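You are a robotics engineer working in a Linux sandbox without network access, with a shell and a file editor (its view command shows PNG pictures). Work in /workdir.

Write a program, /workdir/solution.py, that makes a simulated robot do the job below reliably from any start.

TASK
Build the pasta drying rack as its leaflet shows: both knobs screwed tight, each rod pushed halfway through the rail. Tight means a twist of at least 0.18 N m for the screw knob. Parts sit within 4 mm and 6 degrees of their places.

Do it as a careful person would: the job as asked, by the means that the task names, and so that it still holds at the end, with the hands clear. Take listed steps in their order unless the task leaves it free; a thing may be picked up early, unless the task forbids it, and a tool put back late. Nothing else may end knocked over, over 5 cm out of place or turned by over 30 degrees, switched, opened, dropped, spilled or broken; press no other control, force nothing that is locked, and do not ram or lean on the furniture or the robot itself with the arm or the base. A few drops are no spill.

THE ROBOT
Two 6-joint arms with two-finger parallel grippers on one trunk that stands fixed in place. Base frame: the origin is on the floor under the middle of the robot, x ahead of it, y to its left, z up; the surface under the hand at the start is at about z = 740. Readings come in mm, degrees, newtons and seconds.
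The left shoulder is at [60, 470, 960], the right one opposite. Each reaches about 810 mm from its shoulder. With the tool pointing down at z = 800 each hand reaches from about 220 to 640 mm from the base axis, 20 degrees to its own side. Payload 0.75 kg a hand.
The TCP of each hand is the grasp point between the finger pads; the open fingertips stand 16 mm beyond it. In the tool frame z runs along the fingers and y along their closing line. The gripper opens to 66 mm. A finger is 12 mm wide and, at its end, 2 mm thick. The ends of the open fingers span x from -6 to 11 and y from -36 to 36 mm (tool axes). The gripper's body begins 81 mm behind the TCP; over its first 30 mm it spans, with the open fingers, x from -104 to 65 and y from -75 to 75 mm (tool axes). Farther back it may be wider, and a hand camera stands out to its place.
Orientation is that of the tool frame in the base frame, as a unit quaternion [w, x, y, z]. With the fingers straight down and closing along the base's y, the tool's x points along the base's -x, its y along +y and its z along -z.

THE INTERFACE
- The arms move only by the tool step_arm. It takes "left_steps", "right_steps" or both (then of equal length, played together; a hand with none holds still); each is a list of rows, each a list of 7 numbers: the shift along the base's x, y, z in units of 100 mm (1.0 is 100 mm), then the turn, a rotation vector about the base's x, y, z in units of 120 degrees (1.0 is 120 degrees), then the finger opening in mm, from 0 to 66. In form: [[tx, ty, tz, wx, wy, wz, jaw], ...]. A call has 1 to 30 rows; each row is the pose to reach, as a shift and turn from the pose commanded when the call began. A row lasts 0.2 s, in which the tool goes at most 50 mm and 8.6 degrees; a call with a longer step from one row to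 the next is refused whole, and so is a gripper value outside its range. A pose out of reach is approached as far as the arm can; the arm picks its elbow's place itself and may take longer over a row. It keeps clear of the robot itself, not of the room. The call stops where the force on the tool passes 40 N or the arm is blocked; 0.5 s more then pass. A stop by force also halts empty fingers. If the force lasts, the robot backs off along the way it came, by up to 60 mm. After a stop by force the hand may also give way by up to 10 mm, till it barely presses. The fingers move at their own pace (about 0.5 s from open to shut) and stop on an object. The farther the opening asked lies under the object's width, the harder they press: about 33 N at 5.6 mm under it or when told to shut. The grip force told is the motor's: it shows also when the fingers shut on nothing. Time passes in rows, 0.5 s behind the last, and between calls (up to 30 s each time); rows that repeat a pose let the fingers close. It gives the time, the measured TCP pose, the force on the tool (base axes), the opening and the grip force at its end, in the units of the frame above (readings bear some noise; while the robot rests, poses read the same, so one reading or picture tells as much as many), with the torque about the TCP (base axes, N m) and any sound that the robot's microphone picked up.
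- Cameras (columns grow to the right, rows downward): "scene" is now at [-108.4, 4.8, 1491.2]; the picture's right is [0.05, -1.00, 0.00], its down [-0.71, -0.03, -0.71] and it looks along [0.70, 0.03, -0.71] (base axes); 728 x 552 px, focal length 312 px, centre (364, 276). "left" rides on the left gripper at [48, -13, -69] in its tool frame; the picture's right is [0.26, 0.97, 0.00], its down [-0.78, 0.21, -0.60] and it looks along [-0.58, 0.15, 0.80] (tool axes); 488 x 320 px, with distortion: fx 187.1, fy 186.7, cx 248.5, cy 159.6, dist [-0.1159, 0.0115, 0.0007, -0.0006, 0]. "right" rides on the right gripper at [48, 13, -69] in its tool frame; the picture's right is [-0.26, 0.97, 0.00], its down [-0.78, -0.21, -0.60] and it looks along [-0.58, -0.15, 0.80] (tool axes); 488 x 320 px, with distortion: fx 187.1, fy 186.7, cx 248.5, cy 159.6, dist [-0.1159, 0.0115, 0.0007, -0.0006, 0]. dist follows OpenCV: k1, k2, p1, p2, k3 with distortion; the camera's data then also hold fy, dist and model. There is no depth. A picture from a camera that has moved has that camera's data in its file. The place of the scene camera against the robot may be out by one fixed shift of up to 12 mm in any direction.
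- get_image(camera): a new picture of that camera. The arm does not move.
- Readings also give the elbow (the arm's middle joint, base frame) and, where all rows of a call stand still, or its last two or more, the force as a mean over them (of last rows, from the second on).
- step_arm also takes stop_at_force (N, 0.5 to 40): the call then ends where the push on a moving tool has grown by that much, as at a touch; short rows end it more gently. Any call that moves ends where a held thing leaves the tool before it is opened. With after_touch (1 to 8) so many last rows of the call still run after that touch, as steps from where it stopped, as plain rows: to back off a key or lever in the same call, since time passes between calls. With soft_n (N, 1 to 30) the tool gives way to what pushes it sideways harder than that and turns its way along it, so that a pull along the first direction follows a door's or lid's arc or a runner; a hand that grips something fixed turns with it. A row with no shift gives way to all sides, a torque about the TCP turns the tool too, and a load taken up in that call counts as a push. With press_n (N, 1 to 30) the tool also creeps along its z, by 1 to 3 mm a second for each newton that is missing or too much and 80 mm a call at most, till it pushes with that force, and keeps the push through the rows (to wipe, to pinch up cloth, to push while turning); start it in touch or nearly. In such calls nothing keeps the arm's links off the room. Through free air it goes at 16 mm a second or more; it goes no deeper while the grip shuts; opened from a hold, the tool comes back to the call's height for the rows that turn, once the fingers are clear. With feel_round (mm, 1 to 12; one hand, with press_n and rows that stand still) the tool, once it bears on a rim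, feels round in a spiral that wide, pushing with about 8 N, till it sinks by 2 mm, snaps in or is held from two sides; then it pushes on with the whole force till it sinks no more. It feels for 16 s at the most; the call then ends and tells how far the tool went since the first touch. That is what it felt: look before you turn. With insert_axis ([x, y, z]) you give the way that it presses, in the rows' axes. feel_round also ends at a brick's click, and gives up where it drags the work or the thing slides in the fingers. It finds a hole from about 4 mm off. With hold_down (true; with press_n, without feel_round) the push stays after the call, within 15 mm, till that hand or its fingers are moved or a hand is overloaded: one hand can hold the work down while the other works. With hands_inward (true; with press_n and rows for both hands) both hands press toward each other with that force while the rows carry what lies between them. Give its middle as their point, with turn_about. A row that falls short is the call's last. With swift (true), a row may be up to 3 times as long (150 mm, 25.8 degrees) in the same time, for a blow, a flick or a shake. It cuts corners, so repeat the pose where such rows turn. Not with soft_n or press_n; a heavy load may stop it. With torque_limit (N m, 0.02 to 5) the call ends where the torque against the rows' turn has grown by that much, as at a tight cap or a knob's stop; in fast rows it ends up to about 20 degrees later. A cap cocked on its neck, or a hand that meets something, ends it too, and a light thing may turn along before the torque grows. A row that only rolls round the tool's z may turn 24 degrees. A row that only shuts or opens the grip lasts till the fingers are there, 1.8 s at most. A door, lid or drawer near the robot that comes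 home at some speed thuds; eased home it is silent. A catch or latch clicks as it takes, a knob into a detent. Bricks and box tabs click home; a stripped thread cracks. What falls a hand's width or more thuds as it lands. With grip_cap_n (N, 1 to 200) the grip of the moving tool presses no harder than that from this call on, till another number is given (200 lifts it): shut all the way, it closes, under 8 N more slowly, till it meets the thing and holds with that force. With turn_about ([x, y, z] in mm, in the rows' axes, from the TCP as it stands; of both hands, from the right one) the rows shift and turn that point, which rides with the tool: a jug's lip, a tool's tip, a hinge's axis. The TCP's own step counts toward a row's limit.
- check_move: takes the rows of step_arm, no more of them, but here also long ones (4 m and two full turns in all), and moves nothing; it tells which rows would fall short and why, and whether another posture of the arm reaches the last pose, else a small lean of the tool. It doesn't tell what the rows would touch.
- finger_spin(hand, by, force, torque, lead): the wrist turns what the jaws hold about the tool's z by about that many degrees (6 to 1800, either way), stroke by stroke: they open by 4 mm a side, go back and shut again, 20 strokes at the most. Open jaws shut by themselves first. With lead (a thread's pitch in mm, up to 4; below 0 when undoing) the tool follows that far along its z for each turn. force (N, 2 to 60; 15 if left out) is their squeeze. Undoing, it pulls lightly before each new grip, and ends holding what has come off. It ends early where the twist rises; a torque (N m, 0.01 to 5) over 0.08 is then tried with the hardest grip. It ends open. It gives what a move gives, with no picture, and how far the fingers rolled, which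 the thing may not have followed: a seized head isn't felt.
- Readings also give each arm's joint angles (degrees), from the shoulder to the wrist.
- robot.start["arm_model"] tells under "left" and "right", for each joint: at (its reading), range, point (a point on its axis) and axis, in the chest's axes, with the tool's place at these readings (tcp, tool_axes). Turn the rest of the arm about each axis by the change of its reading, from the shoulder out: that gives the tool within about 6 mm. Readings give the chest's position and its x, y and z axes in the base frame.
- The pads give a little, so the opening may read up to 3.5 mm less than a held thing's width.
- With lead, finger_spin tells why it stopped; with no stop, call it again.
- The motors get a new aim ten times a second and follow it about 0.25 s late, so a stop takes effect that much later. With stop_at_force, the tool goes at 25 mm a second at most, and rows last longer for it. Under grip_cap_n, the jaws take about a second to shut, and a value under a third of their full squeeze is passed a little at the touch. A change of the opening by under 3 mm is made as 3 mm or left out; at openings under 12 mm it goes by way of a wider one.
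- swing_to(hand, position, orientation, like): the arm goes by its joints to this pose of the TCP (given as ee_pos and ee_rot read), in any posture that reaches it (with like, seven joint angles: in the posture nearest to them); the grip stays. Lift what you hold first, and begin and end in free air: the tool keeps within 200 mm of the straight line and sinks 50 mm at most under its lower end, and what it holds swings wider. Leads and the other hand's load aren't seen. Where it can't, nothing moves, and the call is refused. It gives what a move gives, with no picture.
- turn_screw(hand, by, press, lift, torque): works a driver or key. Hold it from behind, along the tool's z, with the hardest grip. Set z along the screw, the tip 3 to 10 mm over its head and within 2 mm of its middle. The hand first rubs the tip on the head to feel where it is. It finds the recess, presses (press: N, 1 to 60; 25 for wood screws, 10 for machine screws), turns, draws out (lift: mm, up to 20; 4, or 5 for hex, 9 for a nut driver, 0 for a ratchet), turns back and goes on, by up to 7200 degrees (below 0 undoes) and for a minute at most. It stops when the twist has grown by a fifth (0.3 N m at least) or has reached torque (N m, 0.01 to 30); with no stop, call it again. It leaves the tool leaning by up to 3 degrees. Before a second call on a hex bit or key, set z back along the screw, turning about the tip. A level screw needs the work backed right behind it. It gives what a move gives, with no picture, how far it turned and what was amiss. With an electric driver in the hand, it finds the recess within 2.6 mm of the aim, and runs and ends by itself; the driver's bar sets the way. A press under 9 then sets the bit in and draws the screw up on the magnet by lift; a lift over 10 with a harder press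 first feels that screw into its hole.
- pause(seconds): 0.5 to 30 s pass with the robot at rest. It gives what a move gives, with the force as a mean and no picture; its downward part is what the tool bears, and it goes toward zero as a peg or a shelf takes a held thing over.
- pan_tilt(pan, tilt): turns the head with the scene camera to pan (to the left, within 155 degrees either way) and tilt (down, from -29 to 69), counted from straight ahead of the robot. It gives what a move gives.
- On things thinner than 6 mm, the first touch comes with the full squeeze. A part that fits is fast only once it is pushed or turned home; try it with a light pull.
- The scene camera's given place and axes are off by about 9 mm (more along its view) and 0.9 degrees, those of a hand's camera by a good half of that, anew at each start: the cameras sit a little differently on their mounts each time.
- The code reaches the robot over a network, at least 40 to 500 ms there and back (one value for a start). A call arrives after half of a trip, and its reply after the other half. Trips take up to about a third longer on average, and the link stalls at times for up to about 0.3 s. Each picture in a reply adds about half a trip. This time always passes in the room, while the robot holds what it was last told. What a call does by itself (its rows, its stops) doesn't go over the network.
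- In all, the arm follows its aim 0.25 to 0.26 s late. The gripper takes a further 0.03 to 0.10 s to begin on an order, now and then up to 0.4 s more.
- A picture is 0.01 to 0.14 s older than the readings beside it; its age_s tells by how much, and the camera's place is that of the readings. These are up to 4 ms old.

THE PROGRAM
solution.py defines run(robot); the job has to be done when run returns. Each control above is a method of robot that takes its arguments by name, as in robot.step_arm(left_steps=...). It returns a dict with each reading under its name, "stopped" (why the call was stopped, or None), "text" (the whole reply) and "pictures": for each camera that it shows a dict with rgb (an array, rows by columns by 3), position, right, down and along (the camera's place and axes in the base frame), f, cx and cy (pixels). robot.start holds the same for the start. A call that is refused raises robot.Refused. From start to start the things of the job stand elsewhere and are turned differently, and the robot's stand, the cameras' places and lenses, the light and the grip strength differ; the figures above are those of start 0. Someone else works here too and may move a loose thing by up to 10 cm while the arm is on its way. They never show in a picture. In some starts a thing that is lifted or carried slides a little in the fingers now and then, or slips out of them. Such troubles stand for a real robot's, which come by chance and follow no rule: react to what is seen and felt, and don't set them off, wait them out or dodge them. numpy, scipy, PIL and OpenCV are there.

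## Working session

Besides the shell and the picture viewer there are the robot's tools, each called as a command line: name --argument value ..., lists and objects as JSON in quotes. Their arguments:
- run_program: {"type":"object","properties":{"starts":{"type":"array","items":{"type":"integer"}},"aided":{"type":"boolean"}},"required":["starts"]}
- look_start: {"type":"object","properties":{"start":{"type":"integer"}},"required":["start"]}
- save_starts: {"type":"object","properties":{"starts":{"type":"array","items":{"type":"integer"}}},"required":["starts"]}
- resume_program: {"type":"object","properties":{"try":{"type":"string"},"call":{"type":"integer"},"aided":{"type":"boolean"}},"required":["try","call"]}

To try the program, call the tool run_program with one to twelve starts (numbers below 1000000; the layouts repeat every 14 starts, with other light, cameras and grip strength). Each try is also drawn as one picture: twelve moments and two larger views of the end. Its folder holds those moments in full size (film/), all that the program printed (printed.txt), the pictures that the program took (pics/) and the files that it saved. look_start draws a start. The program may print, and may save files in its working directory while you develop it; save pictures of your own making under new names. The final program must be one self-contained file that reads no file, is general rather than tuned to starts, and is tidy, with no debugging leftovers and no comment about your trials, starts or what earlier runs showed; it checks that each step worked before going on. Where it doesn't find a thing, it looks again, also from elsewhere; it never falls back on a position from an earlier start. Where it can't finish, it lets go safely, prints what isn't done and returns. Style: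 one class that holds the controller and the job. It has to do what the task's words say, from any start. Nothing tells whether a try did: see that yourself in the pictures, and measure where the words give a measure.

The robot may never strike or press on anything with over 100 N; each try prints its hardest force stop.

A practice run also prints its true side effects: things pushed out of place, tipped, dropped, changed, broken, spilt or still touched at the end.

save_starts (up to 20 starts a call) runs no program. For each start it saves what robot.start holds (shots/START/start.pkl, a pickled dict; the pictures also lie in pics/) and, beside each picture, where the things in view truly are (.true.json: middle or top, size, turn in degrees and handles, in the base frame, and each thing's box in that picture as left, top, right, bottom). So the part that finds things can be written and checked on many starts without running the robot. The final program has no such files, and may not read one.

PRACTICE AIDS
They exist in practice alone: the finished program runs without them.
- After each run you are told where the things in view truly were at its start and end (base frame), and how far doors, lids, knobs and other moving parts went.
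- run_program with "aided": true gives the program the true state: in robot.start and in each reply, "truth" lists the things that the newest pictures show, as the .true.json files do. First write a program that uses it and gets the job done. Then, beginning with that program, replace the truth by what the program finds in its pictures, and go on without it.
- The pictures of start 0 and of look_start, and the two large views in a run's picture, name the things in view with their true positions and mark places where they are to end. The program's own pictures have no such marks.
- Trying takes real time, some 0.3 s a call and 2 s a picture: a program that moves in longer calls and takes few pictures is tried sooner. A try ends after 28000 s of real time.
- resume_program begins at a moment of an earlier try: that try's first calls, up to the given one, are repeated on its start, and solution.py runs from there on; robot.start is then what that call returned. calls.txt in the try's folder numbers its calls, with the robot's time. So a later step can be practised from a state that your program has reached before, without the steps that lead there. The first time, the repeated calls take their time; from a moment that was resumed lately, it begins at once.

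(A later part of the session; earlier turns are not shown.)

```bash
cd /workdir; cat src/a_geom.py
```

```text
"""Builds the pasta drying rack: posts, rail, knobs, then rods.

Lengths are in mm and angles in degrees. A pose is a 4x4 matrix, a twist a shift and a
rotation vector. One Kalman filter holds the arms' and cameras' errors and the pose of every
part; it is fed by fitting the parts' outlines to the edges in the pictures.
"""
from types import SimpleNamespace

import cv2
import numpy as np
from scipy.sparse.csgraph import dijkstra
from scipy.spatial.transform import Rotation

DEG = np.pi / 180
X, Y, Z = AXES = np.eye(3)
TABLE = 740.0
HANDS = ("left", "right")
SIDE = {"left": 1, "right": -1}
OTHER = {"left": "right", "right": "left"}
OPEN, PAD, BACK = 66.0, 9 * Z, 55.0


class Setback(Exception):
    """A step did not work out and has to be tried afresh."""


def cheapest(plans):
    return min(filter(None, plans), key=lambda plan: plan.cost, default=None)


# ---------------------------------------------------------------- poses

def unit(v):
    return v / np.maximum(np.linalg.norm(v, axis=-1, keepdims=True), 1e-9)


def pose(shift=(0, 0, 0), turn=(0, 0, 0)):
    """Pose(s) from a shift and a rotation vector."""
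    shift, turn = np.broadcast_arrays(np.asarray(shift, float), np.asarray(turn, float))
    T = np.zeros(shift.shape[:-1] + (4, 4))
    R = Rotation.from_rotvec(turn.reshape(-1, 3) * DEG).as_matrix()
    T[..., :3, :3] = R.reshape(shift.shape + (3,))
    T[..., :3, 3] = shift
    T[..., 3, 3] = 1
    return T


def about(axis, angle):
    """Turn(s) about one axis."""
    return pose(turn=np.multiply.outer(angle, axis))


def turns(axis, n):
    return about(axis, np.arange(n) * 360 / n)


def twist(T):
    return np.r_[T[:3, 3], Rotation.from_matrix(T[:3, :3]).as_rotvec() / DEG]


def nudge(d):
    return pose(d[..., :3], d[..., 3:])


def inv(T):
    return np.linalg.inv(T)


def carry(T, points):
    """Points (n, 3) moved by pose(s) T."""
    return points @ np.swapaxes(T[..., :3, :3], -1, -2) + T[..., None, :3, 3]


def adjoint(T):
    """Maps a twist in the frame T to the same twist in the outer frame."""
    R = T[:3, :3]
    return np.block([[R, np.cross(T[:3, 3], R.T).T * DEG], [np.zeros((3, 3)), R]])


def gap(A, B):
    """Distance and angle between two poses."""
    d = twist(inv(A) @ B)
    return np.linalg.norm(d[:3]), np.linalg.norm(d[3:])


# ---------------------------------------------------------------- the arm

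SHOULDER = {h: np.array([60.0, 470.0 * SIDE[h], 960.0]) for h in HANDS}
UPPER_ARM, FOREARM, WRIST = np.array([59.55, 0, 300]), 300.0, 199.7
JOINT_RANGE = np.array([[-170, 170], [-95, 67], [18, 165], [-170, 170], [10, 113], [-170, 170]])
HOME = np.array([10.0, -20, 90, 0, 90, 0])
JOINT_AXIS = (2, 1, 1, 0, 1, 0)
PLATFORM = (pose((-110, 0, TABLE)), np.array([290, 700, 95]))
MAST = (pose((-150, 0, 1100)), np.array([80, 150, 500]))
PEDESTAL = 75.0

# Standard deviations: joint offsets and their give under gravity, what these leave unexplained,
# the noise of a camera's pose, and the error of an outline.
JOINT_ERRORS = [1.2, 1.2, 1.2, 3, 3, 3, 0.01, 0.6, 0.5, 0.4, 0.4, 0.01]
SAG = np.array([0, 1.6, 0.6, 0.2, 0.2, 0])
FRICTION = np.array([0.17, 0.3, 0.15, 0.15, 0.2, 0.3])
LOAD_FRICTION = np.array([0, 0.9, 0.35, 0.1, 0.1, 0])
STIFFNESS = np.array([2.0, 3.0, 3.0, 0.5, 1.0, 0.5])
WOBBLE = [0.4, 0.4, 0.4, 0.1, 0.1, 0.1]
SHOT = [0.15, 0.15, 0.15, 0.06, 0.06, 0.06]
MODEL_ERROR = [0.15, 0.15, 0.15, 0.06, 0.06, 0.06]


def joint_signs(hand):
    s = -SIDE[hand]
    return np.array([s, 1, 1, s, 1, s])


def links(hand, q):
    """Frames behind each of the six joints, and the tool's, for joint angles q (..., 6)."""
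    angles = (q - [0, 0, 90, 0, 0, 0]) * joint_signs(hand)
    offsets = (SHOULDER[hand], 0 * X, UPPER_ARM, 0 * X, FOREARM * X, 0 * X)
    frames, T = [], np.eye(4)
    for j, offset in enumerate(offsets):
        T = T @ pose(offset, np.multiply.outer(angles[..., j], AXES[JOINT_AXIS[j]]))
        frames.append(T)
    return np.stack(frames + [T @ pose(WRIST * X, 90 * Y)], -3)


def tool_pose(hand, q):
    return links(hand, q)[..., 6, :, :]


def joint_twists(hand, F):
    """The twist that a degree of each joint makes, for the frames F."""
    return np.transpose([adjoint(F[j])[:, 3 + JOINT_AXIS[j]] for j in range(6)]) * joint_signs(hand)


def joint_angles(hand, T):
    """Joint angles for tool pose(s) T, elbow up and wrist bent down; NaN out of reach."""
    w = T[..., :3, 3] - WRIST * T[..., :3, 2] - SHOULDER[hand]
    d, a = np.linalg.norm(w, axis=-1), np.linalg.norm(UPPER_ARM)
    crank = np.arctan2(UPPER_ARM[0], UPPER_ARM[2])
    with np.errstate(invalid="ignore"):
        lift = np.arcsin(w[..., 2] / d) + np.arccos((a * a + d * d - FOREARM**2) / (2 * a * d))
        bend = np.arccos((a * a + FOREARM**2 - d * d) / (2 * a * FOREARM))
    arm = np.stack([np.arctan2(w[..., 1], w[..., 0]), np.pi / 2 - lift - crank,
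                    np.pi - bend + crank], -1) / DEG
    known = np.nan_to_num(arm)
    M = inv(about(Z, known[..., 0]) @ about(Y, known[..., 1] + known[..., 2] - 90))
    M = M @ T @ about(Y, -90)
    wrist = np.stack([np.arctan2(M[..., 1, 0], -M[..., 2, 0]),
                      np.arccos(np.clip(M[..., 0, 0], -1, 1)),
                      np.arctan2(M[..., 0, 1], M[..., 0, 2])], -1) / DEG
    return np.concatenate([arm, wrist], -1) * joint_signs(hand)


def loads(hand, q):
    """Gravity's torque on each joint, in parts of its largest."""
    F = links(hand, q)
    masses = [(1, UPPER_ARM * 0.7, 0.8), (2, 150 * X, 0.7), (6, -110 * Z, 1.0)]
    torque = np.zeros(np.shape(q))
    for link, centre, kg in masses:
        at = carry(F[..., link, :, :], centre[None])[..., 0, :]
        for j in range(min(link, 5) + 1):
            lever = np.cross(at - F[..., j, :3, 3], -Z)
            torque[..., j] += kg * (lever * F[..., j, :3, JOINT_AXIS[j]]).sum(-1)
    return torque * joint_signs(hand) / [1, 1100, 500, 90, 90, 90]


def chain(a, b, ra, rb, n):
    """A row of balls (x, y, z, radius)."""
    return np.linspace([*a, ra], [*b, rb], n)


def hand_balls(hand, opening):
    """Balls that cover the gripper, in the tool frame."""
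    finger = np.vstack([chain((2.5 + 2.5 * s, 2, 13), (2.5 + 17 * s, 16, -53), 4.5, 12.5, 11) for s in (-1, 1)]
                       + [chain((-8, 19, -65), (8, 19, -65), 14.5, 14.5, 2)])
    finger[:, 1] += opening / 2
    body = [(-80, 0, -103, 28), (-48, 0, -112, 26), (-5, 50, -100, 30), (-5, -50, -100, 30),
            (0, 0, -110, 36), (0, 0, -150, 38), (0, 0, -195, 40), (48, -13 * SIDE[hand], -92, 20)]
    return np.vstack([finger, finger * [1, -1, 1, 1], body])


# ---------------------------------------------------------------- the parts

WOOD, SLATE, BROWN, STEEL, HOLE, BARE = range(6)
SOCKET_X, SOCKET_FLOOR, COLLAR_TOP = 130.0, 18.0, 40.0
POST_HEIGHT, STUD_TOP = 150.0, 185.0
RAIL_HEIGHT, HOLE_PITCH = 24.0, 32.0
KNOB_SEAT, THREAD, STROKE = POST_HEIGHT + RAIL_HEIGHT, 6.0, 300.0
TIGHT = 0.18 + 0.055  # N m: what the knob needs, and the wrist's own friction
ROD_HALF, LIGHT_GRIP = 110.0, 5.0
BENCH, BENCH_SKEW, TRAIL, DRAG = 360 + 25j, -10.0, 140.0, 8.0
PATIENCE = 3000.0


def outline(centre, tangent, face1, face2, radius, material, flat=False):
    """Rows that describe points on a rounded edge between two faces, or on a flat marking."""
    columns = np.broadcast_arrays(centre, tangent, face1, face2, np.array([radius, material, flat]))
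    return np.hstack(columns).astype(float)


def box_outline(centre, half, radius, material):
    rows = []
    for a in range(3):
        length = half[a] - radius - 1.5
        along = np.linspace(-length, length, int(np.clip(length / 1.5, 7, 40)))[:, None] * AXES[a]
        for s, t in ((1, 1), (1, -1), (-1, 1), (-1, -1)):
            n1, n2 = s * AXES[a - 1], t * AXES[a - 2]
            corner = centre + (n1 + n2) * (np.array(half) - radius)
            rows.append(outline(corner + along, AXES[a], n1, n2, radius, material))
    return np.vstack(rows)


def circle(axis, n):
    """Radial and tangent directions round an axis."""
    radial = turns(axis, n)[:, :3, :3] @ np.roll(axis, 1)
    return radial, np.cross(axis, radial)


def cylinder_outline(axis, low, high, radius, rounding, material, n):
    along = np.linspace(low + rounding + 1, high - rounding - 1, int(np.clip((high - low) / 3, 3, 40)))
    rows = [outline(along[:, None] * axis, axis, 0 * X, 0 * X, radius, material)]
    radial, tangent = circle(axis, n)
    for end, s in ((low, -1), (high, 1)):
        rim = (end - s * rounding) * axis + (radius - rounding) * radial
        rows.append(outline(rim, tangent, s * axis, radial, rounding, material))
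    return np.vstack(rows)


def hole_outline(centre, normal, radius, n):
    """The rim of a dark disc in wood: a hole, or the shaded end of a rod."""
    radial, tangent = circle(normal, n)
    return outline(centre + radius * radial, tangent, normal, -radial, 0, HOLE, True)


def collar_outline(x):
    along = np.linspace(-13, 13, 9)[:, None]
    return np.vstack([outline([x, 0, 39.8] + 17.6 * n + along * np.cross(Z, n), np.cross(Z, n),
                              Z, n, 0, STEEL, True) for n in (X, Y, -X, -Y)])


def lattice(xs, ys, zs):
    return np.stack(np.meshgrid(xs, ys, zs), -1).reshape(-1, 3).astype(float)


def hold(width, opening, frames, point, tilts, pad=PAD):
    """Tool poses that pinch at a point of each frame, closing along its y, tilted from its -z."""
    tools = pose(point) @ about(Y, 180.0 - np.array(tilts)) @ pose(-pad)
    return SimpleNamespace(width=width, opening=opening, grips=(frames[:, None] @ tools).reshape(-1, 4, 4))


# For each kind of part: how many there are, boxes that hold it, balls that cover it, points inside
# it, the ways it can lie on the table (the first is the usual one), the ways it is put down, the
# ways to hold it, and its outline.
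SHAPES = {
    "base": SimpleNamespace(
        count=1, material=SLATE, inset=1,
        boxes=[((0, 0, 10), (155, 55, 8))] + [((s * SOCKET_X, 0, 29), (17.8, 17.8, 11)) for s in (-1, 1)],
        balls=np.zeros((0, 4)),
        inside=lattice(np.linspace(-149, 149, 9), (-49, -32, 32, 49), [9]),
        lies=[pose()],
        holds=[hold(35, 56, turns(Z, 4), 33 * Z, range(0, 71, 10))],
        outline=np.vstack([box_outline(10 * Z, (155, 55, 8), 2.5, SLATE),
                           collar_outline(SOCKET_X), collar_outline(-SOCKET_X)])),
    "rod": SimpleNamespace(
        count=7, material=WOOD, inset=2.5,
        boxes=[((0, 0, 0), (ROD_HALF, 6, 6))],
        balls=chain(-104 * X, 104 * X, 7, 7, 17),
        inside=lattice(np.linspace(-107, 107, 15), (-1.5, 1.5), [1]),
        lies=[pose(18 * Z), pose(6 * Z), pose(22 * Z)],
        stands=[pose(6 * Z)], axis=0 * X,
        holds=[hold(12, 22, turns(Z, 2)[k:k + 1], (-45, 0, -2), range(5, 36, 5)) for k in (0, 1)]
        + [hold(12, 22, np.concatenate(about(X, [-20, 0, 20])[:, None] @ turns(Z, 2)), (-x, 0, -2), range(-30, 56, 12))
           for x in (0, 45)],
        outline=np.vstack([cylinder_outline(X, -ROD_HALF, ROD_HALF, 6, 1.5, WOOD, 16)]
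                          + [hole_outline((ROD_HALF - 0.25) * n, n, 5.35, 16) for n in (X, -X)])),
    "rail": SimpleNamespace(
        count=1, material=WOOD, inset=1,
        boxes=[((0, 0, 0), (148, 13, 12))],
        balls=chain(-137 * X, 137 * X, 16, 16, 15),
        inside=lattice(np.linspace(-143, 143, 9), (-7, 7), (-5, 7)),
        lies=[pose(12 * Z), pose(13 * Z, 90 * X)],
        stands=[pose(12 * Z)], axis=0 * X,
        holds=[hold(25, 46, np.concatenate(turns(X, 4)[:, None] @ turns(Z, 2)), (-15, 0, 2), range(-30, 51, 10))],
        outline=np.vstack([box_outline(0 * Z, (148, 13, 12), 0.3, WOOD)]
                          + [hole_outline(s * SOCKET_X * X + 12 * n, n, 3.5, 8) for s in (-1, 1) for n in (Z, -Z)]
                          + [hole_outline(k * HOLE_PITCH * X + 12 * n, n, 6.2, 12) for k in range(-3, 4) for n in (Y, -Y)])),
    "post": SimpleNamespace(
        count=2, material=WOOD, inset=1,
        boxes=[((0, 0, 75), (13, 13, 75)), ((0, 0, 167.5), (3, 3, 17.5))],
        balls=chain(14 * Z, 172 * Z, 17, 16, 9),
        inside=lattice((-7, 7), (-7, 7), np.linspace(6, 144, 8)),
        lies=[pose(), pose((-75, 0, 13), 90 * Y)],
        stands=[pose(), pose((-75, 0, 13), 90 * Y)], axis=0 * X,
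        holds=[hold(26, 50, turns(Z, 4), 126 * Z, range(-30, 61, 10)),
               hold(26, 50, turns(Z, 4), 100 * Z, range(70, 121, 10)),
               hold(6, 36, turns(Z, 36), 170 * Z, range(30, 76, 5))],
        outline=box_outline(75 * Z, (13, 13, 75), 1.2, WOOD)),
    "knob": SimpleNamespace(
        count=2, material=BROWN, inset=4.5,
        boxes=[((0, 0, 22), (16, 16, 6)), ((0, 0, 8), (10, 10, 8))],
        balls=np.array([[0, 0, 16, 18.0]]),
        inside=np.vstack([12 * circle(Z, 12)[0] + 22 * Z, 5 * circle(Z, 6)[0] + 10 * Z, [25 * Z]]),
        lies=[pose(), pose((-15, 0, 9.5), 70 * Y), pose(28 * Z, 180 * X)],
        stands=[pose(), pose((-15, 0, 9.5), 70 * Y)], axis=Z,
        holds=[hold(32, 52, turns(Z, 24), 22 * Z, tilts, 4 * Z) for tilts in ((0, 15, 30, 45, 53, 60), range(75, 151, 15))],
        outline=np.vstack([cylinder_outline(Z, 16, 28, 15.4, 2.5, BROWN, 36),
                           cylinder_outline(Z, 0, 17, 10, 1.3, BROWN, 24)])),
}


# ---------------------------------------------------------------- pictures

def camera_pose(picture):
    R = np.transpose([picture["right"], picture["down"], picture["along"]])
    return pose(picture["position"], Rotation.from_matrix(R).as_rotvec() / DEG)


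def lens_of(picture, carrier, noise):
    """A camera's data, with its pose on the frame that carries it and how much its edges scatter."""
    return SimpleNamespace(focal=np.array([picture["f"], picture.get("fy", picture["f"])]),
                           centre=np.array([picture["cx"], picture["cy"]]) - 0.5,
                           dist=picture.get("dist", np.zeros(5)), size=np.array(picture["rgb"].shape[1::-1]),
                           mount=inv(carrier) @ camera_pose(picture), noise=noise)


def project(lens, points):
    """Pixels of points in the camera's frame."""
    xy = points[..., :2] / np.maximum(points[..., 2:], 1.0)
    r2 = np.minimum((xy**2).sum(-1, keepdims=True), 9)
    k1, k2, p1, p2, k3 = lens.dist
    p = np.array([p2, p1])
    xy = xy * (1 + r2 * (k1 + r2 * (k2 + r2 * k3)) + 2 * (xy @ p)[..., None]) + r2 * p
    return xy * lens.focal + lens.centre


def in_picture(lens, points, border=4):
    uv = project(lens, points)
    inside = ((uv > border) & (uv < lens.size - 1 - border)).all(-1)
    return inside & (points[..., 2] > 15) & (points[..., 2] > 0.4 * np.linalg.norm(points, axis=-1))


def looks_like(material, colour):
    """Whether white-balanced colours can belong to a material."""
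    r, g, b = np.moveaxis(colour, -1, 0)
    light = (r + g + b) / 3
    yellow, red = (g - b) / (3 * light + 0.1), (r - g) / (3 * light + 0.1)
    if material == WOOD:
        return (yellow > 0.11 - 0.075 * light) & (red > 0.035) & (r > 0.15)
    if material == BROWN:
        return (red > 0.03) & (red < yellow + 0.1) & (yellow < 0.12 - 0.09 * light) & (light < 0.75)
    if material == BARE:
        return (np.abs(red) < 0.025) & (np.abs(yellow) < 0.035) & (light > 0.6)
    return (np.abs(red + 0.01) < 0.06) & (np.abs(yellow) < 0.08) & (light < 0.5)


def sample(image, uv):
    return cv2.remap(image, uv.astype(np.float32), None, cv2.INTER_CUBIC, borderMode=cv2.BORDER_REPLICATE)


def edge_candidates(image, uv, normal, material, reach):
    """Up to four edges of the right kind along each outward normal, in pixels from uv."""
    s = np.arange(-reach - 3, reach + 3.01, 0.5)
    line = uv[:, None] + s[:, None] * normal[:, None]
    profile = sum(sample(image, line + k * normal[:, None, ::-1] * [-1, 1]) for k in (-1, 0, 1)) / 3
    step, inner, outer = profile[:, 6:-2] - profile[:, 2:-6], profile[:, :-8], profile[:, 8:]
    rise, strength = step.mean(-1), np.linalg.norm(step, axis=-1)
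    wood_in, wood_out = looks_like(WOOD, inner), looks_like(WOOD, outer) & (outer[..., 0] > 0.5 * inner[..., 0])
    warm_in, warm_out = ((c[..., 0] - c[..., 2]) / (c.sum(-1) + 0.1) for c in (inner, outer))
    fits = np.choose(material[:, None], [
        (wood_in | (warm_in > 0.06) & (warm_out < 0.035)) & ~wood_out,
        looks_like(SLATE, inner) & ~wood_out & (rise > 0.12),
        ((warm_in > 0.03) | (inner.mean(-1) < 0.15)) & (rise > 0.05 + 0.15 * inner.mean(-1)),
        ~wood_in & looks_like(SLATE, outer) & (rise < -0.08),
        wood_in & (rise < -0.25 * inner.mean(-1))])
    a, b, c = strength[:, :-2], strength[:, 1:-1], strength[:, 2:]
    peak = (b > a) & (b >= c) & (b > 0.1) & fits[:, 1:-1]
    found = np.where(peak, s[5:-5] + 0.25 * (a - c) / np.minimum(a - 2 * b + c, -1e-6), 1e3)
    nearest = np.argsort(np.abs(found), axis=1)[:, :4]
    return np.take_along_axis(found, nearest, 1), np.take_along_axis(np.sign(rise[:, 1:-1]), nearest, 1)


def rays(lens):
    """Directions, in the camera's frame, of every second pixel."""
    uv = lattice(*(np.arange(0, n, 2) + 0.5 for n in lens.size), [0])[:, :2]
    xy = (uv - lens.centre) / lens.focal
    for _ in range(25):
        xy += (uv - project(lens, np.c_[xy, np.ones(len(xy))] * 10)) / lens.focal
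    return unit(np.c_[xy, np.ones(len(xy))])


def hidden(points, eye, boxes, balls):
    """Which lines of sight from points (..., 3) to the eye meet a box or a ball."""
    ray = eye - points
    length = np.linalg.norm(ray, axis=-1, keepdims=True)
    ray = ray / length
    along = ray @ balls[:, :3].T - (ray * points).sum(-1, keepdims=True)
    away = (balls[:, :3]**2).sum(-1) - 2 * points @ balls[:, :3].T + (points**2).sum(-1, keepdims=True)
    along_ray = np.clip(along, 0, length - 12)
    blocked = (away - along_ray * (2 * along - along_ray) < balls[:, 3]**2).any(-1)
    for T, half in boxes:
        start, d = (points - T[:3, 3]) @ T[:3, :3], ray @ T[:3, :3] + 1e-9
        enter = ((-np.sign(d) * half - start) / d).max(-1)
        leave = ((np.sign(d) * half - start) / d).min(-1)
        blocked |= (leave > np.maximum(enter, 0.5)) & (enter < length[..., 0])
    return blocked
```

```bash
cd /workdir; cat src/b_see.py
```

```text
class PastaRack:
    """The controller and the job."""

    def __init__(self, robot):
        self.robot = robot
        self.rng = np.random.default_rng(0)
        self.nodes, self.P = {}, np.zeros((0, 0))
        self.white, self.fixtures = {}, {"platform": PLATFORM, "mast": MAST}
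        self.aim, self.jaw, self.width = {}, {hand: OPEN for hand in HANDS}, {}
        self.heading = {hand: np.ones(6, int) for hand in HANDS}
        self.trim = {hand: np.zeros((2, 6)) for hand in HANDS}
        self.barred, self.bumped = {hand: [] for hand in HANDS}, None
        self.seats, self.tight, self.suspects, self.bench, self.unrest = {}, set(), set(), pose(), 0
        self.q, self.opening, self.errors, self.visited = {}, {}, {}, {hand: [HOME] for hand in HANDS}
        for hand in HANDS:
            self.add(hand, hand + " stand", pose(), WOBBLE)
        self.read(robot.start)
        self.lens = {hand: lens_of(robot.start["pictures"][hand], tool_pose(hand, self.q[hand]), 1) for hand in HANDS}
        self.uncalibrate()

    # ------------------------------------------------------------ the filter

    def add(self, name, parent, T, sigma, kind=None):
        """Enters a frame into the filter, or enters it anew, with fresh uncertainty."""
        if name in self.nodes:
            slot = self.nodes[name].slot
        else:
            slot = slice(len(self.P), len(self.P) + len(sigma))
            self.P = np.pad(self.P, (0, len(sigma)))
        self.P[slot], self.P[:, slot] = 0, 0
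        self.P[slot, slot] = np.diag(np.square(sigma)) if np.ndim(sigma) == 1 else sigma
        self.nodes[name] = SimpleNamespace(parent=parent, T=T, slot=slot, kind=kind)
        return self.nodes[name]

    def uncalibrate(self):
        """Takes the arms and cameras to be as they are told, with all the errors that they may have."""
        self.lens.pop("scene", None)
        for hand in HANDS:
            self.add(hand + " stand", None, pose(SHOULDER[hand]), [5, 5, 5, 0.3, 0.3, 0.01])
            self.add(hand + " camera", hand, self.lens[hand].mount, [4, 4, 9, 0.5, 0.5, 0.5])
            self.errors[hand] = self.add(hand + " joints", None, None, JOINT_ERRORS)
            self.errors[hand].value = np.zeros(12)

    def read(self, reply):
        self.reply, self.halted = reply, reply["stopped"] or "out of reach" in reply["text"]
        for hand in HANDS:
            w, *xyz = reply[hand + "_ee_rot"]
            told = pose(reply[hand + "_ee_pos"], Rotation.from_quat([*xyz, w]).as_rotvec() / DEG)
            self.locate(hand, np.delete(np.array(reply[hand + "_joint angles"], float), 2), 0.035, told)
            self.opening[hand] = reply[hand + "_gripper_width"]

    def locate(self, hand, q, sigma, told):
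        """Takes in joint angles of some accuracy, refined by the tool's pose as it is told."""
        F = links(hand, q)
        weight = np.array([10, 10, 10, 15, 15, 15])
        J = adjoint(inv(F[6])) @ joint_twists(hand, F) * weight[:, None]
        q = q + np.linalg.solve(J.T @ J + np.eye(6) / sigma**2, J.T @ (twist(inv(F[6]) @ told) * weight))
        node, keep = self.nodes[hand], np.exp(-np.linalg.norm(q - self.q.get(hand, q)) / 80)
        node.T = nudge(keep * twist(node.T))
        self.P[node.slot] *= keep
        self.P[:, node.slot] *= keep
        self.P[node.slot, node.slot] += (1 - keep**2) * np.diag(np.square(WOBBLE))
        self.q[hand] = q

    def true_angles(self, hand, q):
        offset, give = self.errors[hand].value.reshape(2, 6)
        return q + offset + give * loads(hand, q)

    def true_links(self, hand, q):
        stand = self.nodes[hand + " stand"].T @ pose(-SHOULDER[hand])
        F = stand @ links(hand, self.true_angles(hand, q))
        F[..., 6, :, :] = F[..., 6, :, :] @ self.nodes[hand].T
        return F

    def where(self, name):
        if name is None:
            return np.eye(4)
        if name in HANDS:
            return self.true_links(name, self.q[name])[6]
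        return self.where(self.nodes[name].parent) @ self.nodes[name].T

    def sensitivity(self, name):
        """How a frame moves, as a twist in the base frame, with each entry of the state."""
        if name is None:
            return np.zeros((6, len(self.P)))
        node = self.nodes[name]
        G = self.sensitivity(node.parent)
        G[:, node.slot] += adjoint(self.where(name))
        if name in HANDS:
            J = joint_twists(name, self.true_links(name, self.q[name]))
            G[:, self.errors[name].slot] = np.hstack([J, J * loads(name, self.q[name])])
        return G

    def relative(self, name, viewer):
        """A frame's pose in another one, and how that pose moves with the state."""
        T = self.where(name)
        G = adjoint(inv(T)) @ (self.sensitivity(name) - self.sensitivity(viewer))
        return inv(self.where(viewer)) @ T, G

    def doubt(self, name, viewer):
        G = self.relative(name, viewer)[1]
        return G @ self.P @ G.T

    def fuse(self, name, viewer, measured, information, gradient):
        """Iterated Kalman update with a measurement of one frame's pose in another."""
        total = np.zeros(len(self.P))
        for _ in range(3):
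            T, G = self.relative(name, viewer)
            gain = self.P @ G.T @ inv(np.eye(6) + information @ G @ self.P @ G.T)
            step = gain @ (gradient + information @ (G @ total - twist(inv(measured) @ T))) - total
            total += step
            for node in self.nodes.values():
                if node.T is None:
                    node.value += step[node.slot]
                else:
                    node.T = node.T @ nudge(step[node.slot])
        self.P -= gain @ information @ G @ self.P
        self.P = (self.P + self.P.T) / 2

    # ------------------------------------------------------------ seeing

    def parts(self, kind=None):
        return [n for n, node in self.nodes.items() if node.kind and kind in (None, node.kind)]

    def loose(self, kind=None):
        return [n for n in self.parts(kind) if self.nodes[n].parent is None]

    def mounted(self, kind=None):
        return [n for n in self.parts(kind) if self.nodes[n].parent not in (None, *HANDS)]

    def boxes(self, names, grow=0.0):
        return [(T @ pose(centre), np.add(half, grow)) for n in names for T in [self.where(n)]
                for centre, half in SHAPES[self.nodes[n].kind].boxes]

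    def balls(self, hand, q=None, opening=None, load=None):
        """Balls that cover an arm at joint angles q, and those of its load (in the tool frame)."""
        F = self.true_links(hand, self.q[hand] if q is None else q)
        tool = hand_balls(hand, self.opening[hand] if opening is None else opening)
        groups = [(1, np.vstack([chain(0 * X, 300 * Z, 50, 35, 6), [*UPPER_ARM, 50]])), (2, chain(0 * X, 250 * X, 50, 42, 6)),
                  (6, tool if load is None else np.vstack([tool, load]))]
        centres = np.concatenate([carry(F[..., k, :, :], b[:, :3]) for k, b in groups], -2)
        radii = np.concatenate([b[:, 3] for _, b in groups])
        return np.concatenate([centres, np.broadcast_to(radii[:, None], centres[..., :1].shape)], -1)

    def photo(self, camera):
        """A picture, white-balanced on the bare table."""
        picture = self.robot.get_image(camera=camera)["pictures"][camera]
        if camera in HANDS:
            self.locate(camera, self.q[camera], 0.3, camera_pose(picture) @ inv(self.lens[camera].mount))
        elif camera not in self.lens:
            self.lens[camera] = lens_of(picture, pose(), 3)
            self.add(camera + " camera", None, self.lens[camera].mount, [8, 8, 16, 0.8, 0.8, 0.8])
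        self.add("shot", camera + " camera", pose(), SHOT)
        view = SimpleNamespace(camera=camera, lens=self.lens[camera])
        self.refresh(view)
        table = lattice(np.arange(240, 760, 15), np.arange(-400, 500, 15), [TABLE])
        table = carry(inv(view.T), table[~hidden(table, view.T[:3, 3], self.boxes(self.parts(), 10), view.balls)])
        u, v = project(view.lens, table[in_picture(view.lens, table)]).astype(int).T
        if len(u) > 60 or camera not in self.white:
            colours = picture["rgb"][v, u].astype(np.float32)
            self.white[camera] = np.median(colours[colours.sum(1) >= np.median(colours.sum(1))], 0)
        view.image = picture["rgb"] / self.white[camera]
        return view

    def refresh(self, view):
        """Notes where the camera, the arms and the base are for the newest picture."""
        view.T, view.balls = self.where("shot"), np.vstack([self.balls(h) for h in HANDS])
        view.base = self.where("base 1") if "base 1" in self.parts() else None
        view.doubt = self.doubt("shot", None if view.base is None else "base 1")

    def align(self, views):
        """Shifts earlier pictures by what has been learnt about the base's place since."""
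        for view in views:
            if view.base is not None:
                shift = self.where("base 1") @ inv(view.base)
                view.T, view.base, view.balls[:, :3] = shift @ view.T, shift @ view.base, carry(shift, view.balls[:, :3])

    def surroundings(self, but=None):
        """The boxes of the parts, and of the wooden ones, against which wood shows no edge."""
        names = [n for n in self.parts() if n != but]
        return self.boxes(names, 1.5), self.boxes([n for n in names if SHAPES[self.nodes[n].kind].material == WOOD], 0.5)

    def contour(self, view, kind, T, surroundings):
        """The visible outline of a part at pose T, and how its pixels move outward with that pose."""
        shape, seen_from = SHAPES[kind], inv(view.T) @ T
        rows = np.vstack([shape.outline, shape.outline[shape.outline[:, 14] == 0]])
        centre, tangent, face1, face2 = rows[:, :12].reshape(-1, 4, 3).transpose(1, 0, 2)
        sight = unit(inv(seen_from)[:3, 3] - centre)
        out = unit(np.cross(tangent, sight))
        out[len(shape.outline):] *= -1
        flat = rows[:, 14] == 1
        out[flat] = face2[flat]
        keep = np.minimum((out * face1).sum(1), (out * face2).sum(1)) >= 0
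        facing = np.array([(sight * face1).sum(1), (sight * face2).sum(1)])
        keep &= (np.abs(facing).max(0) > 0.1) | ~face1.any(1)
        # Seen at a grazing angle, the slate mirrors the table.
        keep &= (facing.max(0) > 0.25) | (rows[:, 13] != SLATE)
        keep[flat] = facing[0, flat] > 0.25
        points = centre + rows[:, 12:13] * out
        keep &= in_picture(view.lens, carry(seen_from, points))
        own = [(T @ pose(c), np.subtract(half, shape.inset)) for c, half in shape.boxes]
        eye, spots, (solid, wooden) = view.T[:3, 3], carry(T, points[keep]), surroundings
        backed = hidden(spots, 11 * spots - 10 * eye, wooden, view.balls[:0]) & (rows[keep, 13] <= SLATE)
        keep[keep] = ~hidden(spots, eye, solid + own, view.balls) & ~backed
        points, tangent, out = points[keep], tangent[keep], out[keep]
        uv, ahead, beside = (project(view.lens, carry(seen_from, points + d))
                             for d in (0, 0.1 * tangent, 0.1 * out))
        normal = unit((ahead - uv)[:, ::-1] * [1, -1])
        normal *= np.sign((normal * (beside - uv)).sum(1))[:, None]
        weight = np.minimum(1, 10 * np.linalg.norm(ahead - uv, axis=1))
        moved = project(view.lens, carry(seen_from @ nudge(0.01 * np.eye(6)), points))
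        return uv, normal, rows[keep, 13].astype(int), weight, ((moved - uv) * normal).sum(-1).T / 0.01

    @staticmethod
    def temper(view, information, count):
        """A factor that allows for the likeness of neighbouring points' errors, and for the outline's."""
        return inv((1 + count / 50) * view.lens.noise**2 * np.eye(6) + information @ np.diag(np.square(MODEL_ERROR)))

    def fit(self, view, kind, start, doubt, surroundings, x=np.zeros(6), limit=30):
        """Fits a part's outline to a picture, given a pose with this covariance and a first guess."""
        prior, reach, spread = inv(doubt + 1e-6 * np.eye(6)), None, 0
        for _ in range(6):
            T = start @ nudge(x)
            uv, normal, material, weight, J = self.contour(view, kind, T, surroundings)
            if len(uv) < 8:
                return SimpleNamespace(T=start, shown=0, matched=0, share=0, wrong=0, score=0, spread=spread, shift=0)
            first = reach is None
            if first:
                spread = np.sqrt(((J @ doubt) * J).sum(1).max())
                reach = np.clip(3 * spread, 3, limit)
            found, polarity = edge_candidates(view.image, uv, normal, material, int(reach))
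            d = np.zeros(8)
            if first:
                guesses = self.rng.multivariate_normal(np.zeros(6), doubt, int(50 * reach), method="eigh")
                guesses *= min(1, reach / spread / 2.5)
                guesses[0] = 0
                miss = np.abs((guesses @ J.T)[..., None] - found).min(-1)
                score = np.exp(-miss**2 / (0.03 * reach**2 + 1)) @ weight
                d[:6] = guesses[(score - 0.1 * ((guesses @ prior) * guesses).sum(1)).argmax()]
            for k in range(7):
                pick = np.abs(found - (J @ d[:6])[:, None]).argmin(1)[:, None]
                K = np.c_[J, np.ones(len(J)), np.take_along_axis(polarity, pick, 1)]
                offset = np.take_along_axis(found, pick, 1)[:, 0]
                miss = offset - K @ d
                w = np.clip(1 - (miss / max(1.3, 0.45 * reach * 0.8**k))**2, 0, 1)**2 * weight / 0.4**2
                A, b = K.T @ (w[:, None] * K) + np.diag([0] * 6 + [16, 10]), K.T @ (w * offset)
                d = np.linalg.solve(A + np.pad(prior, (0, 2)), b - np.r_[prior @ x, 0, 0])
            x = x + d[:6]
            if reach <= 3 and not first:
                break
            reach = max(3, reach / 2.5)
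        good = np.abs(offset - K @ d) < 1
        across = (J @ d[:6])[:, None, None] + np.array([[-2.0], [2.0]])
        inner, outer = sample(view.image, uv[:, None] + across * normal[:, None]).transpose(1, 0, 2)
        wrong = (~good & (material == SHAPES[kind].material) & ~looks_like(SHAPES[kind].material, inner)
                 & (np.linalg.norm(inner - outer, axis=1) < 0.3 * outer.mean(1)) & (inner.mean(1) > 0.3))
        # The edges' brightness bias is eliminated.
        bias = A[:6, 6:] @ inv(A[6:, 6:])
        A, b = A[:6, :6] - bias @ A[6:, :6], b[:6] - bias @ b[6:]
        temper = self.temper(view, A, good.sum())
        shown = max((good | (material == SHAPES[kind].material)).sum(), 1)
        return SimpleNamespace(T=start @ nudge(x), about=T, information=temper @ A, gradient=temper @ b,
                               shown=shown, matched=good.sum(), share=good.sum() / shown, wrong=wrong.sum() / shown,
                               score=good.sum() - wrong.sum() - 0.5 * x @ prior @ x, spread=spread, shift=np.abs(J @ x).max(),
                               uv=uv, good=good, miss=offset - K @ d, bad=wrong, material=material,  # dev
                               surprise=np.sqrt(x @ prior @ x))

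    def track(self, view, names, play):
        """Updates the filter with these parts' outlines in the newest picture.

        For some parts, play holds the covariance of a shift that they may have made, along with
        all that is mounted on them.
        """
        results, shifts = {}, np.zeros_like(self.P)
        for name, covariance in play.items():
            shifts[self.nodes[name].slot, self.nodes[name].slot] = covariance
        for name in names:
            G = self.relative(name, "shot")[1]
            still, doubt = G @ self.P @ G.T, G @ (self.P + shifts) @ G.T
            given = (view, self.nodes[name].kind, self.where(name), doubt, self.surroundings(name))
            fit = self.fit(*given)
            for guess in self.rng.multivariate_normal(np.zeros(6), doubt, int(min(2 * fit.spread, 30)), method="eigh"):
                if fit.share < 0.8 or fit.wrong > 0.04:
                    fit = max(fit, self.fit(*given, guess, 12), key=lambda f: f.score)
            fit.seen = (fit.matched >= 10 + fit.shift / 2 and fit.share > min(0.35 + 0.03 * fit.shift, 0.65)
                        and fit.wrong < 0.12 and fit.surprise < 7)
            if fit.seen:
                pull = fit.gradient + fit.information @ twist(inv(self.where(name)) @ fit.about)
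                stayed, moved = (pull @ S @ np.linalg.solve(M, pull) - np.linalg.slogdet(M)[1]
                                 for S in (still, doubt) for M in [np.eye(6) + fit.information @ S])
                fit.moved = moved > stayed + 3
                if fit.moved:
                    made = shifts * G.any(0)
                    self.P, shifts = self.P + made, shifts - made
                self.fuse(name, "shot", inv(view.T) @ fit.about, fit.information, fit.gradient)
                self.refresh(view)
            results[name] = fit
        return results

    def look(self, camera, names=None, play={}):
        view = self.photo(camera)
        if self.mounted():
            slides = {n: np.diag([9, 0.04, 0.04, 0, 0.2, 0.2]) for n in self.mounted("rod")}
            play = {"base 1": self.resting(self.where("base 1"), 2, spin=1), **slides, **play}
        view.fits = self.track(view, self.parts() if names is None else names, play)
        return view

    def evidence(self, view, material, known):
        """For each pixel, how much it speaks for a part of this material that isn't known yet."""
        eye = view.T[:3, 3]
        far = eye + 2000 * rays(view.lens) @ view.T[:3, :3].T

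        def covered(boxes, balls):
            mask = np.concatenate([hidden(chunk, eye, boxes, balls) for chunk in np.array_split(far, 20)])
            mask = mask.reshape(view.lens.size[::-1] // 2).astype(np.uint8)
            return cv2.resize(mask, tuple(view.lens.size), interpolation=cv2.INTER_NEAREST) > 0

        alike = [n for n in known if SHAPES[self.nodes[n].kind].material != SLATE]
        dark = [] if material == WOOD else [box for n, box in self.fixtures.items() if n.startswith(("platform", "rest"))]
        value = np.where(looks_like(BARE, view.image), -1.5, -0.3)
        value[covered(self.boxes(known, 2), view.balls[:0])] = 0
        value[looks_like(material, view.image)] = 1
        value[covered(self.boxes(alike, 3) + dark, view.balls)] = 0
        return cv2.GaussianBlur(value, (0, 0), 0.7)

    def search(self, kind, views, count, lie):
        """Poses of up to so many parts of a kind, lying in this way, that these pictures show and the filter lacks."""
        shape, known = SHAPES[kind], self.parts()
        maps = [self.evidence(view, shape.material, known) for view in views]

        def support(points):
            total = 0
            for view, value in zip(views, maps):
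                local = carry(inv(view.T), points.reshape(-1, 3))
                uv = np.clip(project(view.lens, local).round().astype(int), 0, view.lens.size - 1)
                total = total + value[uv[:, 1], uv[:, 0]] * in_picture(view.lens, local, 0)
            return total.reshape(points.shape[:-1])

        spots = lattice(np.arange(190, 820, 3), np.arange(-600, 700, 3), [TABLE])
        spots = spots[np.argsort(-support(spots + carry(lie, shape.inside).mean(0)))[:2500]]
        x = np.c_[np.repeat(spots, 12, 0), self.rng.uniform(-180, 180, 12 * len(spots))]
        for spread in (3, 2, 1, 1):
            guesses = pose(x[:, :3], x[:, 3:] * Z) @ lie
            score = support(carry(guesses, shape.inside)).mean(1)
            cell = np.round(np.c_[x[:, :2] / 12, x[:, 3] % 180 / 20])
            order = np.argsort(-score)
            best = order[np.sort(np.unique(cell[order], axis=0, return_index=True)[1])[:300]]
            x = np.vstack([x[best], np.repeat(x[best], 20, 0)
                           + spread * self.rng.normal(size=(20 * len(best), 4)) * [1, 1, 0, 1.5]])

        def overlap(A, B, within):
            a, b = carry(A, shape.inside), carry(B, shape.inside)
            return (np.linalg.norm(a[:, None] - b, axis=-1).min(1) < within).mean()

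        tried, fitted, sure, around = [], [], [], self.surroundings()
        for T in guesses[best[score[best] > 0.3]]:
            if any(overlap(T, other, 8) > 0.4 for other in tried) or any(overlap(T, other, 12) for other in sure):
                continue
            if len(tried) == 6 + 3 * count or len(sure) == count:
                break
            tried.append(T)
            option = self.polish(kind, T, views, around)
            if option.share > 0.7 and option.wrong < (0.12 if kind == "base" else 0.06):
                fitted.append(option)
                sure += [option.T] * int(option.share > 0.8 and option.wrong < 0.02)
        found = []
        for option in sorted(fitted, key=lambda option: -option.worth):
            if len(found) < count and not any(overlap(option.T, other, 12) for other in found):
                found.append(option.T)
        return found

    def polish(self, kind, T, views, surroundings):
        """Improves a guess at the pose of a part on the table with these pictures, and rates it."""
        for view in views + views:
            fit = self.fit(view, kind, T, self.resting(T, 2.5), surroundings)
            T = fit.T if fit.share > 0.45 else T
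        fits = [self.fit(view, kind, T, self.resting(T, 2.5) + self.leeway(view, T), surroundings) for view in views]
        share, wrong = self.tally(fits)
        return SimpleNamespace(T=T, share=share, wrong=wrong, worth=sum(1.5 * f.matched - 0.5 * f.shown for f in fits))

    @staticmethod
    def tally(fits):
        """The share of an outline that the best two pictures bear out, and the share that all of them gainsay."""
        best = sorted(fits, key=lambda f: f.matched / (f.shown + 15))[-2:]
        return (sum(f.matched for f in best) / (sum(f.shown for f in best) + 10),
                sum(f.wrong * f.shown for f in fits) / (sum(f.shown for f in fits) + 1))

    @staticmethod
    def leeway(view, T):
        """Covariance of the pose T in a picture whose camera has not been fixed by the base."""
        A = adjoint(inv(T) @ view.T)
        return A @ view.doubt @ A.T * (view.base is None)

    @staticmethod
    def resting(T, sigma, level=0.05, spin=None):
        """Covariance, in its own frame, of a part that lies on the table at about this pose."""
        turn = np.kron(np.eye(2), T[:3, :3].T)
        return turn @ np.diag(np.square([sigma, sigma, level, level, level, spin or sigma])) @ turn.T
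```

```bash
cd /workdir; ls runs/037_start161 | head -30; ls runs/037_start161/pics | wc -l; cat dev/v.py; cat dev/harness.py | head -120
```

```text
calls.txt
ck_146.pkl
ck_148.pkl
ck_153.pkl
ck_266.pkl
ck_274.pkl
ck_372.pkl
ck_374.pkl
ck_379.pkl
ck_481.pkl
ck_57.pkl
ck_65.pkl
ck_7.pkl
film
film.png
fit_008.pkl
fit_009.pkl
fit_011.pkl
fit_013.pkl
fit_015.pkl
fit_018.pkl
fit_020.pkl
fit_022.pkl
fit_024.pkl
fit_026.pkl
fit_028.pkl
fit_030.pkl
fit_033.pkl
fit_037.pkl
fit_039.pkl
430
# v.py cols zoom run:start:n[,n..] ...   -> m.png (logged fits)
import sys
from off import *
ims=[]
for a in sys.argv[3:]:
    r,s,ns=a.split(':')
    for n in ns.split(','):
        c,v=load_photo(int(r),int(s),int(n)); f=f'{rd(int(r),int(s))}/fit_{int(n):03d}.pkl'
        res=pickle.load(open(f,'rb'))[2] if os.path.exists(f) else {}
        im=overlay(v,res,int(sys.argv[2])); cv2.putText(im,f'{s}:{n}',(5,20),0,.6,(255,0,0),2); ims.append(im)
grid(ims,int(sys.argv[1]),D+'/m.png')

# ================= dev harness
import pickle as _pk, time as _time, base64 as _b64, traceback as _tb, copy as _copy
np.set_printoptions(suppress=True,linewidth=250,precision=1)
_REAL=6000
_LOG=open('log.txt','w')
def log(*a):
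    print(*a,file=_LOG); _LOG.flush()
class _Robot:
    def __init__(s,r): s.r=r; s.n=_CALL0; s.start=r.start; s.Refused=r.Refused; s.truth=None; s.said=set(); s.t0=_time.time()
    def __getattr__(s,k):
        f=getattr(s.r,k)
        def g(**kw):
            if _time.time()-s.t0>_REAL or _time.process_time()>500 or s.n-_CALL0>1500: raise KeyboardInterrupt('dev time guard')
            s.n+=1; r=f(**kw)
            if k=='get_image': s.pic=r['pictures'][kw['camera']]; s.truth=r.get('truth')
            else:
                odd=[l for l in r['text'].split('\n') if not l.startswith(('time','left_','right_','chest','head','left joints','right joints'))]
                new=[l for l in odd if l not in s.said or 'so far' not in l]; s.said|=set(odd)
                if new: log(f'   #{s.n} {k} TEXT',new)
            return r
        return g
_SKIP=('robot','photos','moves')
class Dev(PastaRack):
    def state(s): return _pk.dumps({k:({a:b for a,b in v.items() if a not in('pictures','truth')} if k=='reply' else v) for k,v in s.__dict__.items() if k not in _SKIP})
    def offset(s,name):
        seat=s.seats[name]; return twist(inv(s.where(seat.host)@seat.T)@s.where(name))
    def mark(s,tag):
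        log(f'== CHECKPOINT {tag} call {s.robot.n} t={s.reply["time"]}'); open(f'ck_{s.robot.n}.pkl','wb').write(s.state())
    def photo(s,camera):
        st=s.state(); v=super().photo(camera); v.camera=camera; v.n=s.robot.n
        pic=dict(s.robot.pic); pic['rgb']=cv2.imencode('.png',pic['rgb'])[1]
        _pk.dump(dict(camera=camera,state=st,pic=pic,truth=s.robot.truth),open(f'ph_{v.n:03d}.pkl','wb')); return v
    def track(s,view,names,play):
        before={n:s.where(n) for n in names}; T0=view.T
        r=super().track(view,names,play); _pk.dump((view.T,view.balls,r),open(f'fit_{view.n:03d}.pkl','wb'))
        log(f' #{view.n} look {view.camera} dcam',twist(inv(T0)@view.T),' '.join(f"{n.replace(' ','')}:{x.matched}/{x.shown}{'w%d'%(100*x.wrong) if x.wrong>.05 else ''}{('M' if x.moved else '') if x.seen else '!'}"+(f"({gap(before[n],s.where(n))[0]:.1f}mm,{gap(before[n],s.where(n))[1]:.1f}d)" if gap(before[n],s.where(n))[0]>.9 or gap(before[n],s.where(n))[1]>.9 and n[0]!='k' else '') for n,x in r.items() if x.shown and (x.seen or x.shown>14)))
        return r
    def drive(s,hand,path,*a,**k):
        q0=s.q[hand]; t0=s.reply['time']; r=super().drive(hand,path,*a,**k); q=s.q[hand]
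        e=s.where(hand)[:3,3]-s.true_links(hand,path[-1])[6,:3,3]
        s.moves.append((hand,q0,path[-1],q,joint_angles(hand,s.aim[hand]),s.heading[hand].copy(),k.get('push',a[1] if len(a)>1 else None) is None,np.r_[s.reply[hand+'_wrist_force'],s.reply[hand+'_wrist_torque']]))
        log(f' #{s.robot.n} drive {hand} t={s.reply["time"]} ({s.reply["time"]-t0:.1f}) at',s.where(hand)[:3,3],'err',e,'dq',q-path[-1],'F',s.reply[hand+'_wrist_force'],'w',s.opening[hand],'' if r else 'STOPPED')
        return r
    def search(s,kind,views,count,lies):
        t=_time.time(); r=super().search(kind,views,count,lies); log(f' search {kind} {len(r)}/{count} in {_time.time()-t:.1f}s',*[twist(T)[[0,1,2,5]] for T in r]); return r
def _wrap(name):
    f=getattr(PastaRack,name)
    def g(s,*a,**k):
        s.mark(name+' '+' '.join(x for x in a if isinstance(x,str))); return f(s,*a,**k)
    setattr(Dev,name,g)
for _n in _MARKS:
    if hasattr(PastaRack,_n): _wrap(_n)
def run(robot):
    t=_time.time(); r=_Robot(robot)
    if _STATE:
        d=Dev.__new__(Dev); d.__dict__.update(_pk.loads(_b64.b64decode(_STATE))); d.robot=r
        for _s in d.seats.values(): _s.lead=getattr(_s,'lead',np.zeros(3))
    else: d=Dev(r)
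    d.moves=[]
    try: _main(d)
    except BaseException: log(_tb.format_exc()); print(_tb.format_exc()[-600:])
    d.mark('end'); _pk.dump(d.moves,open('moves.pkl','wb'))
    for n in d.parts(): log(n,twist(d.where(n)))
    print('real',round(_time.time()-t),'cpu',round(_time.process_time()))
```

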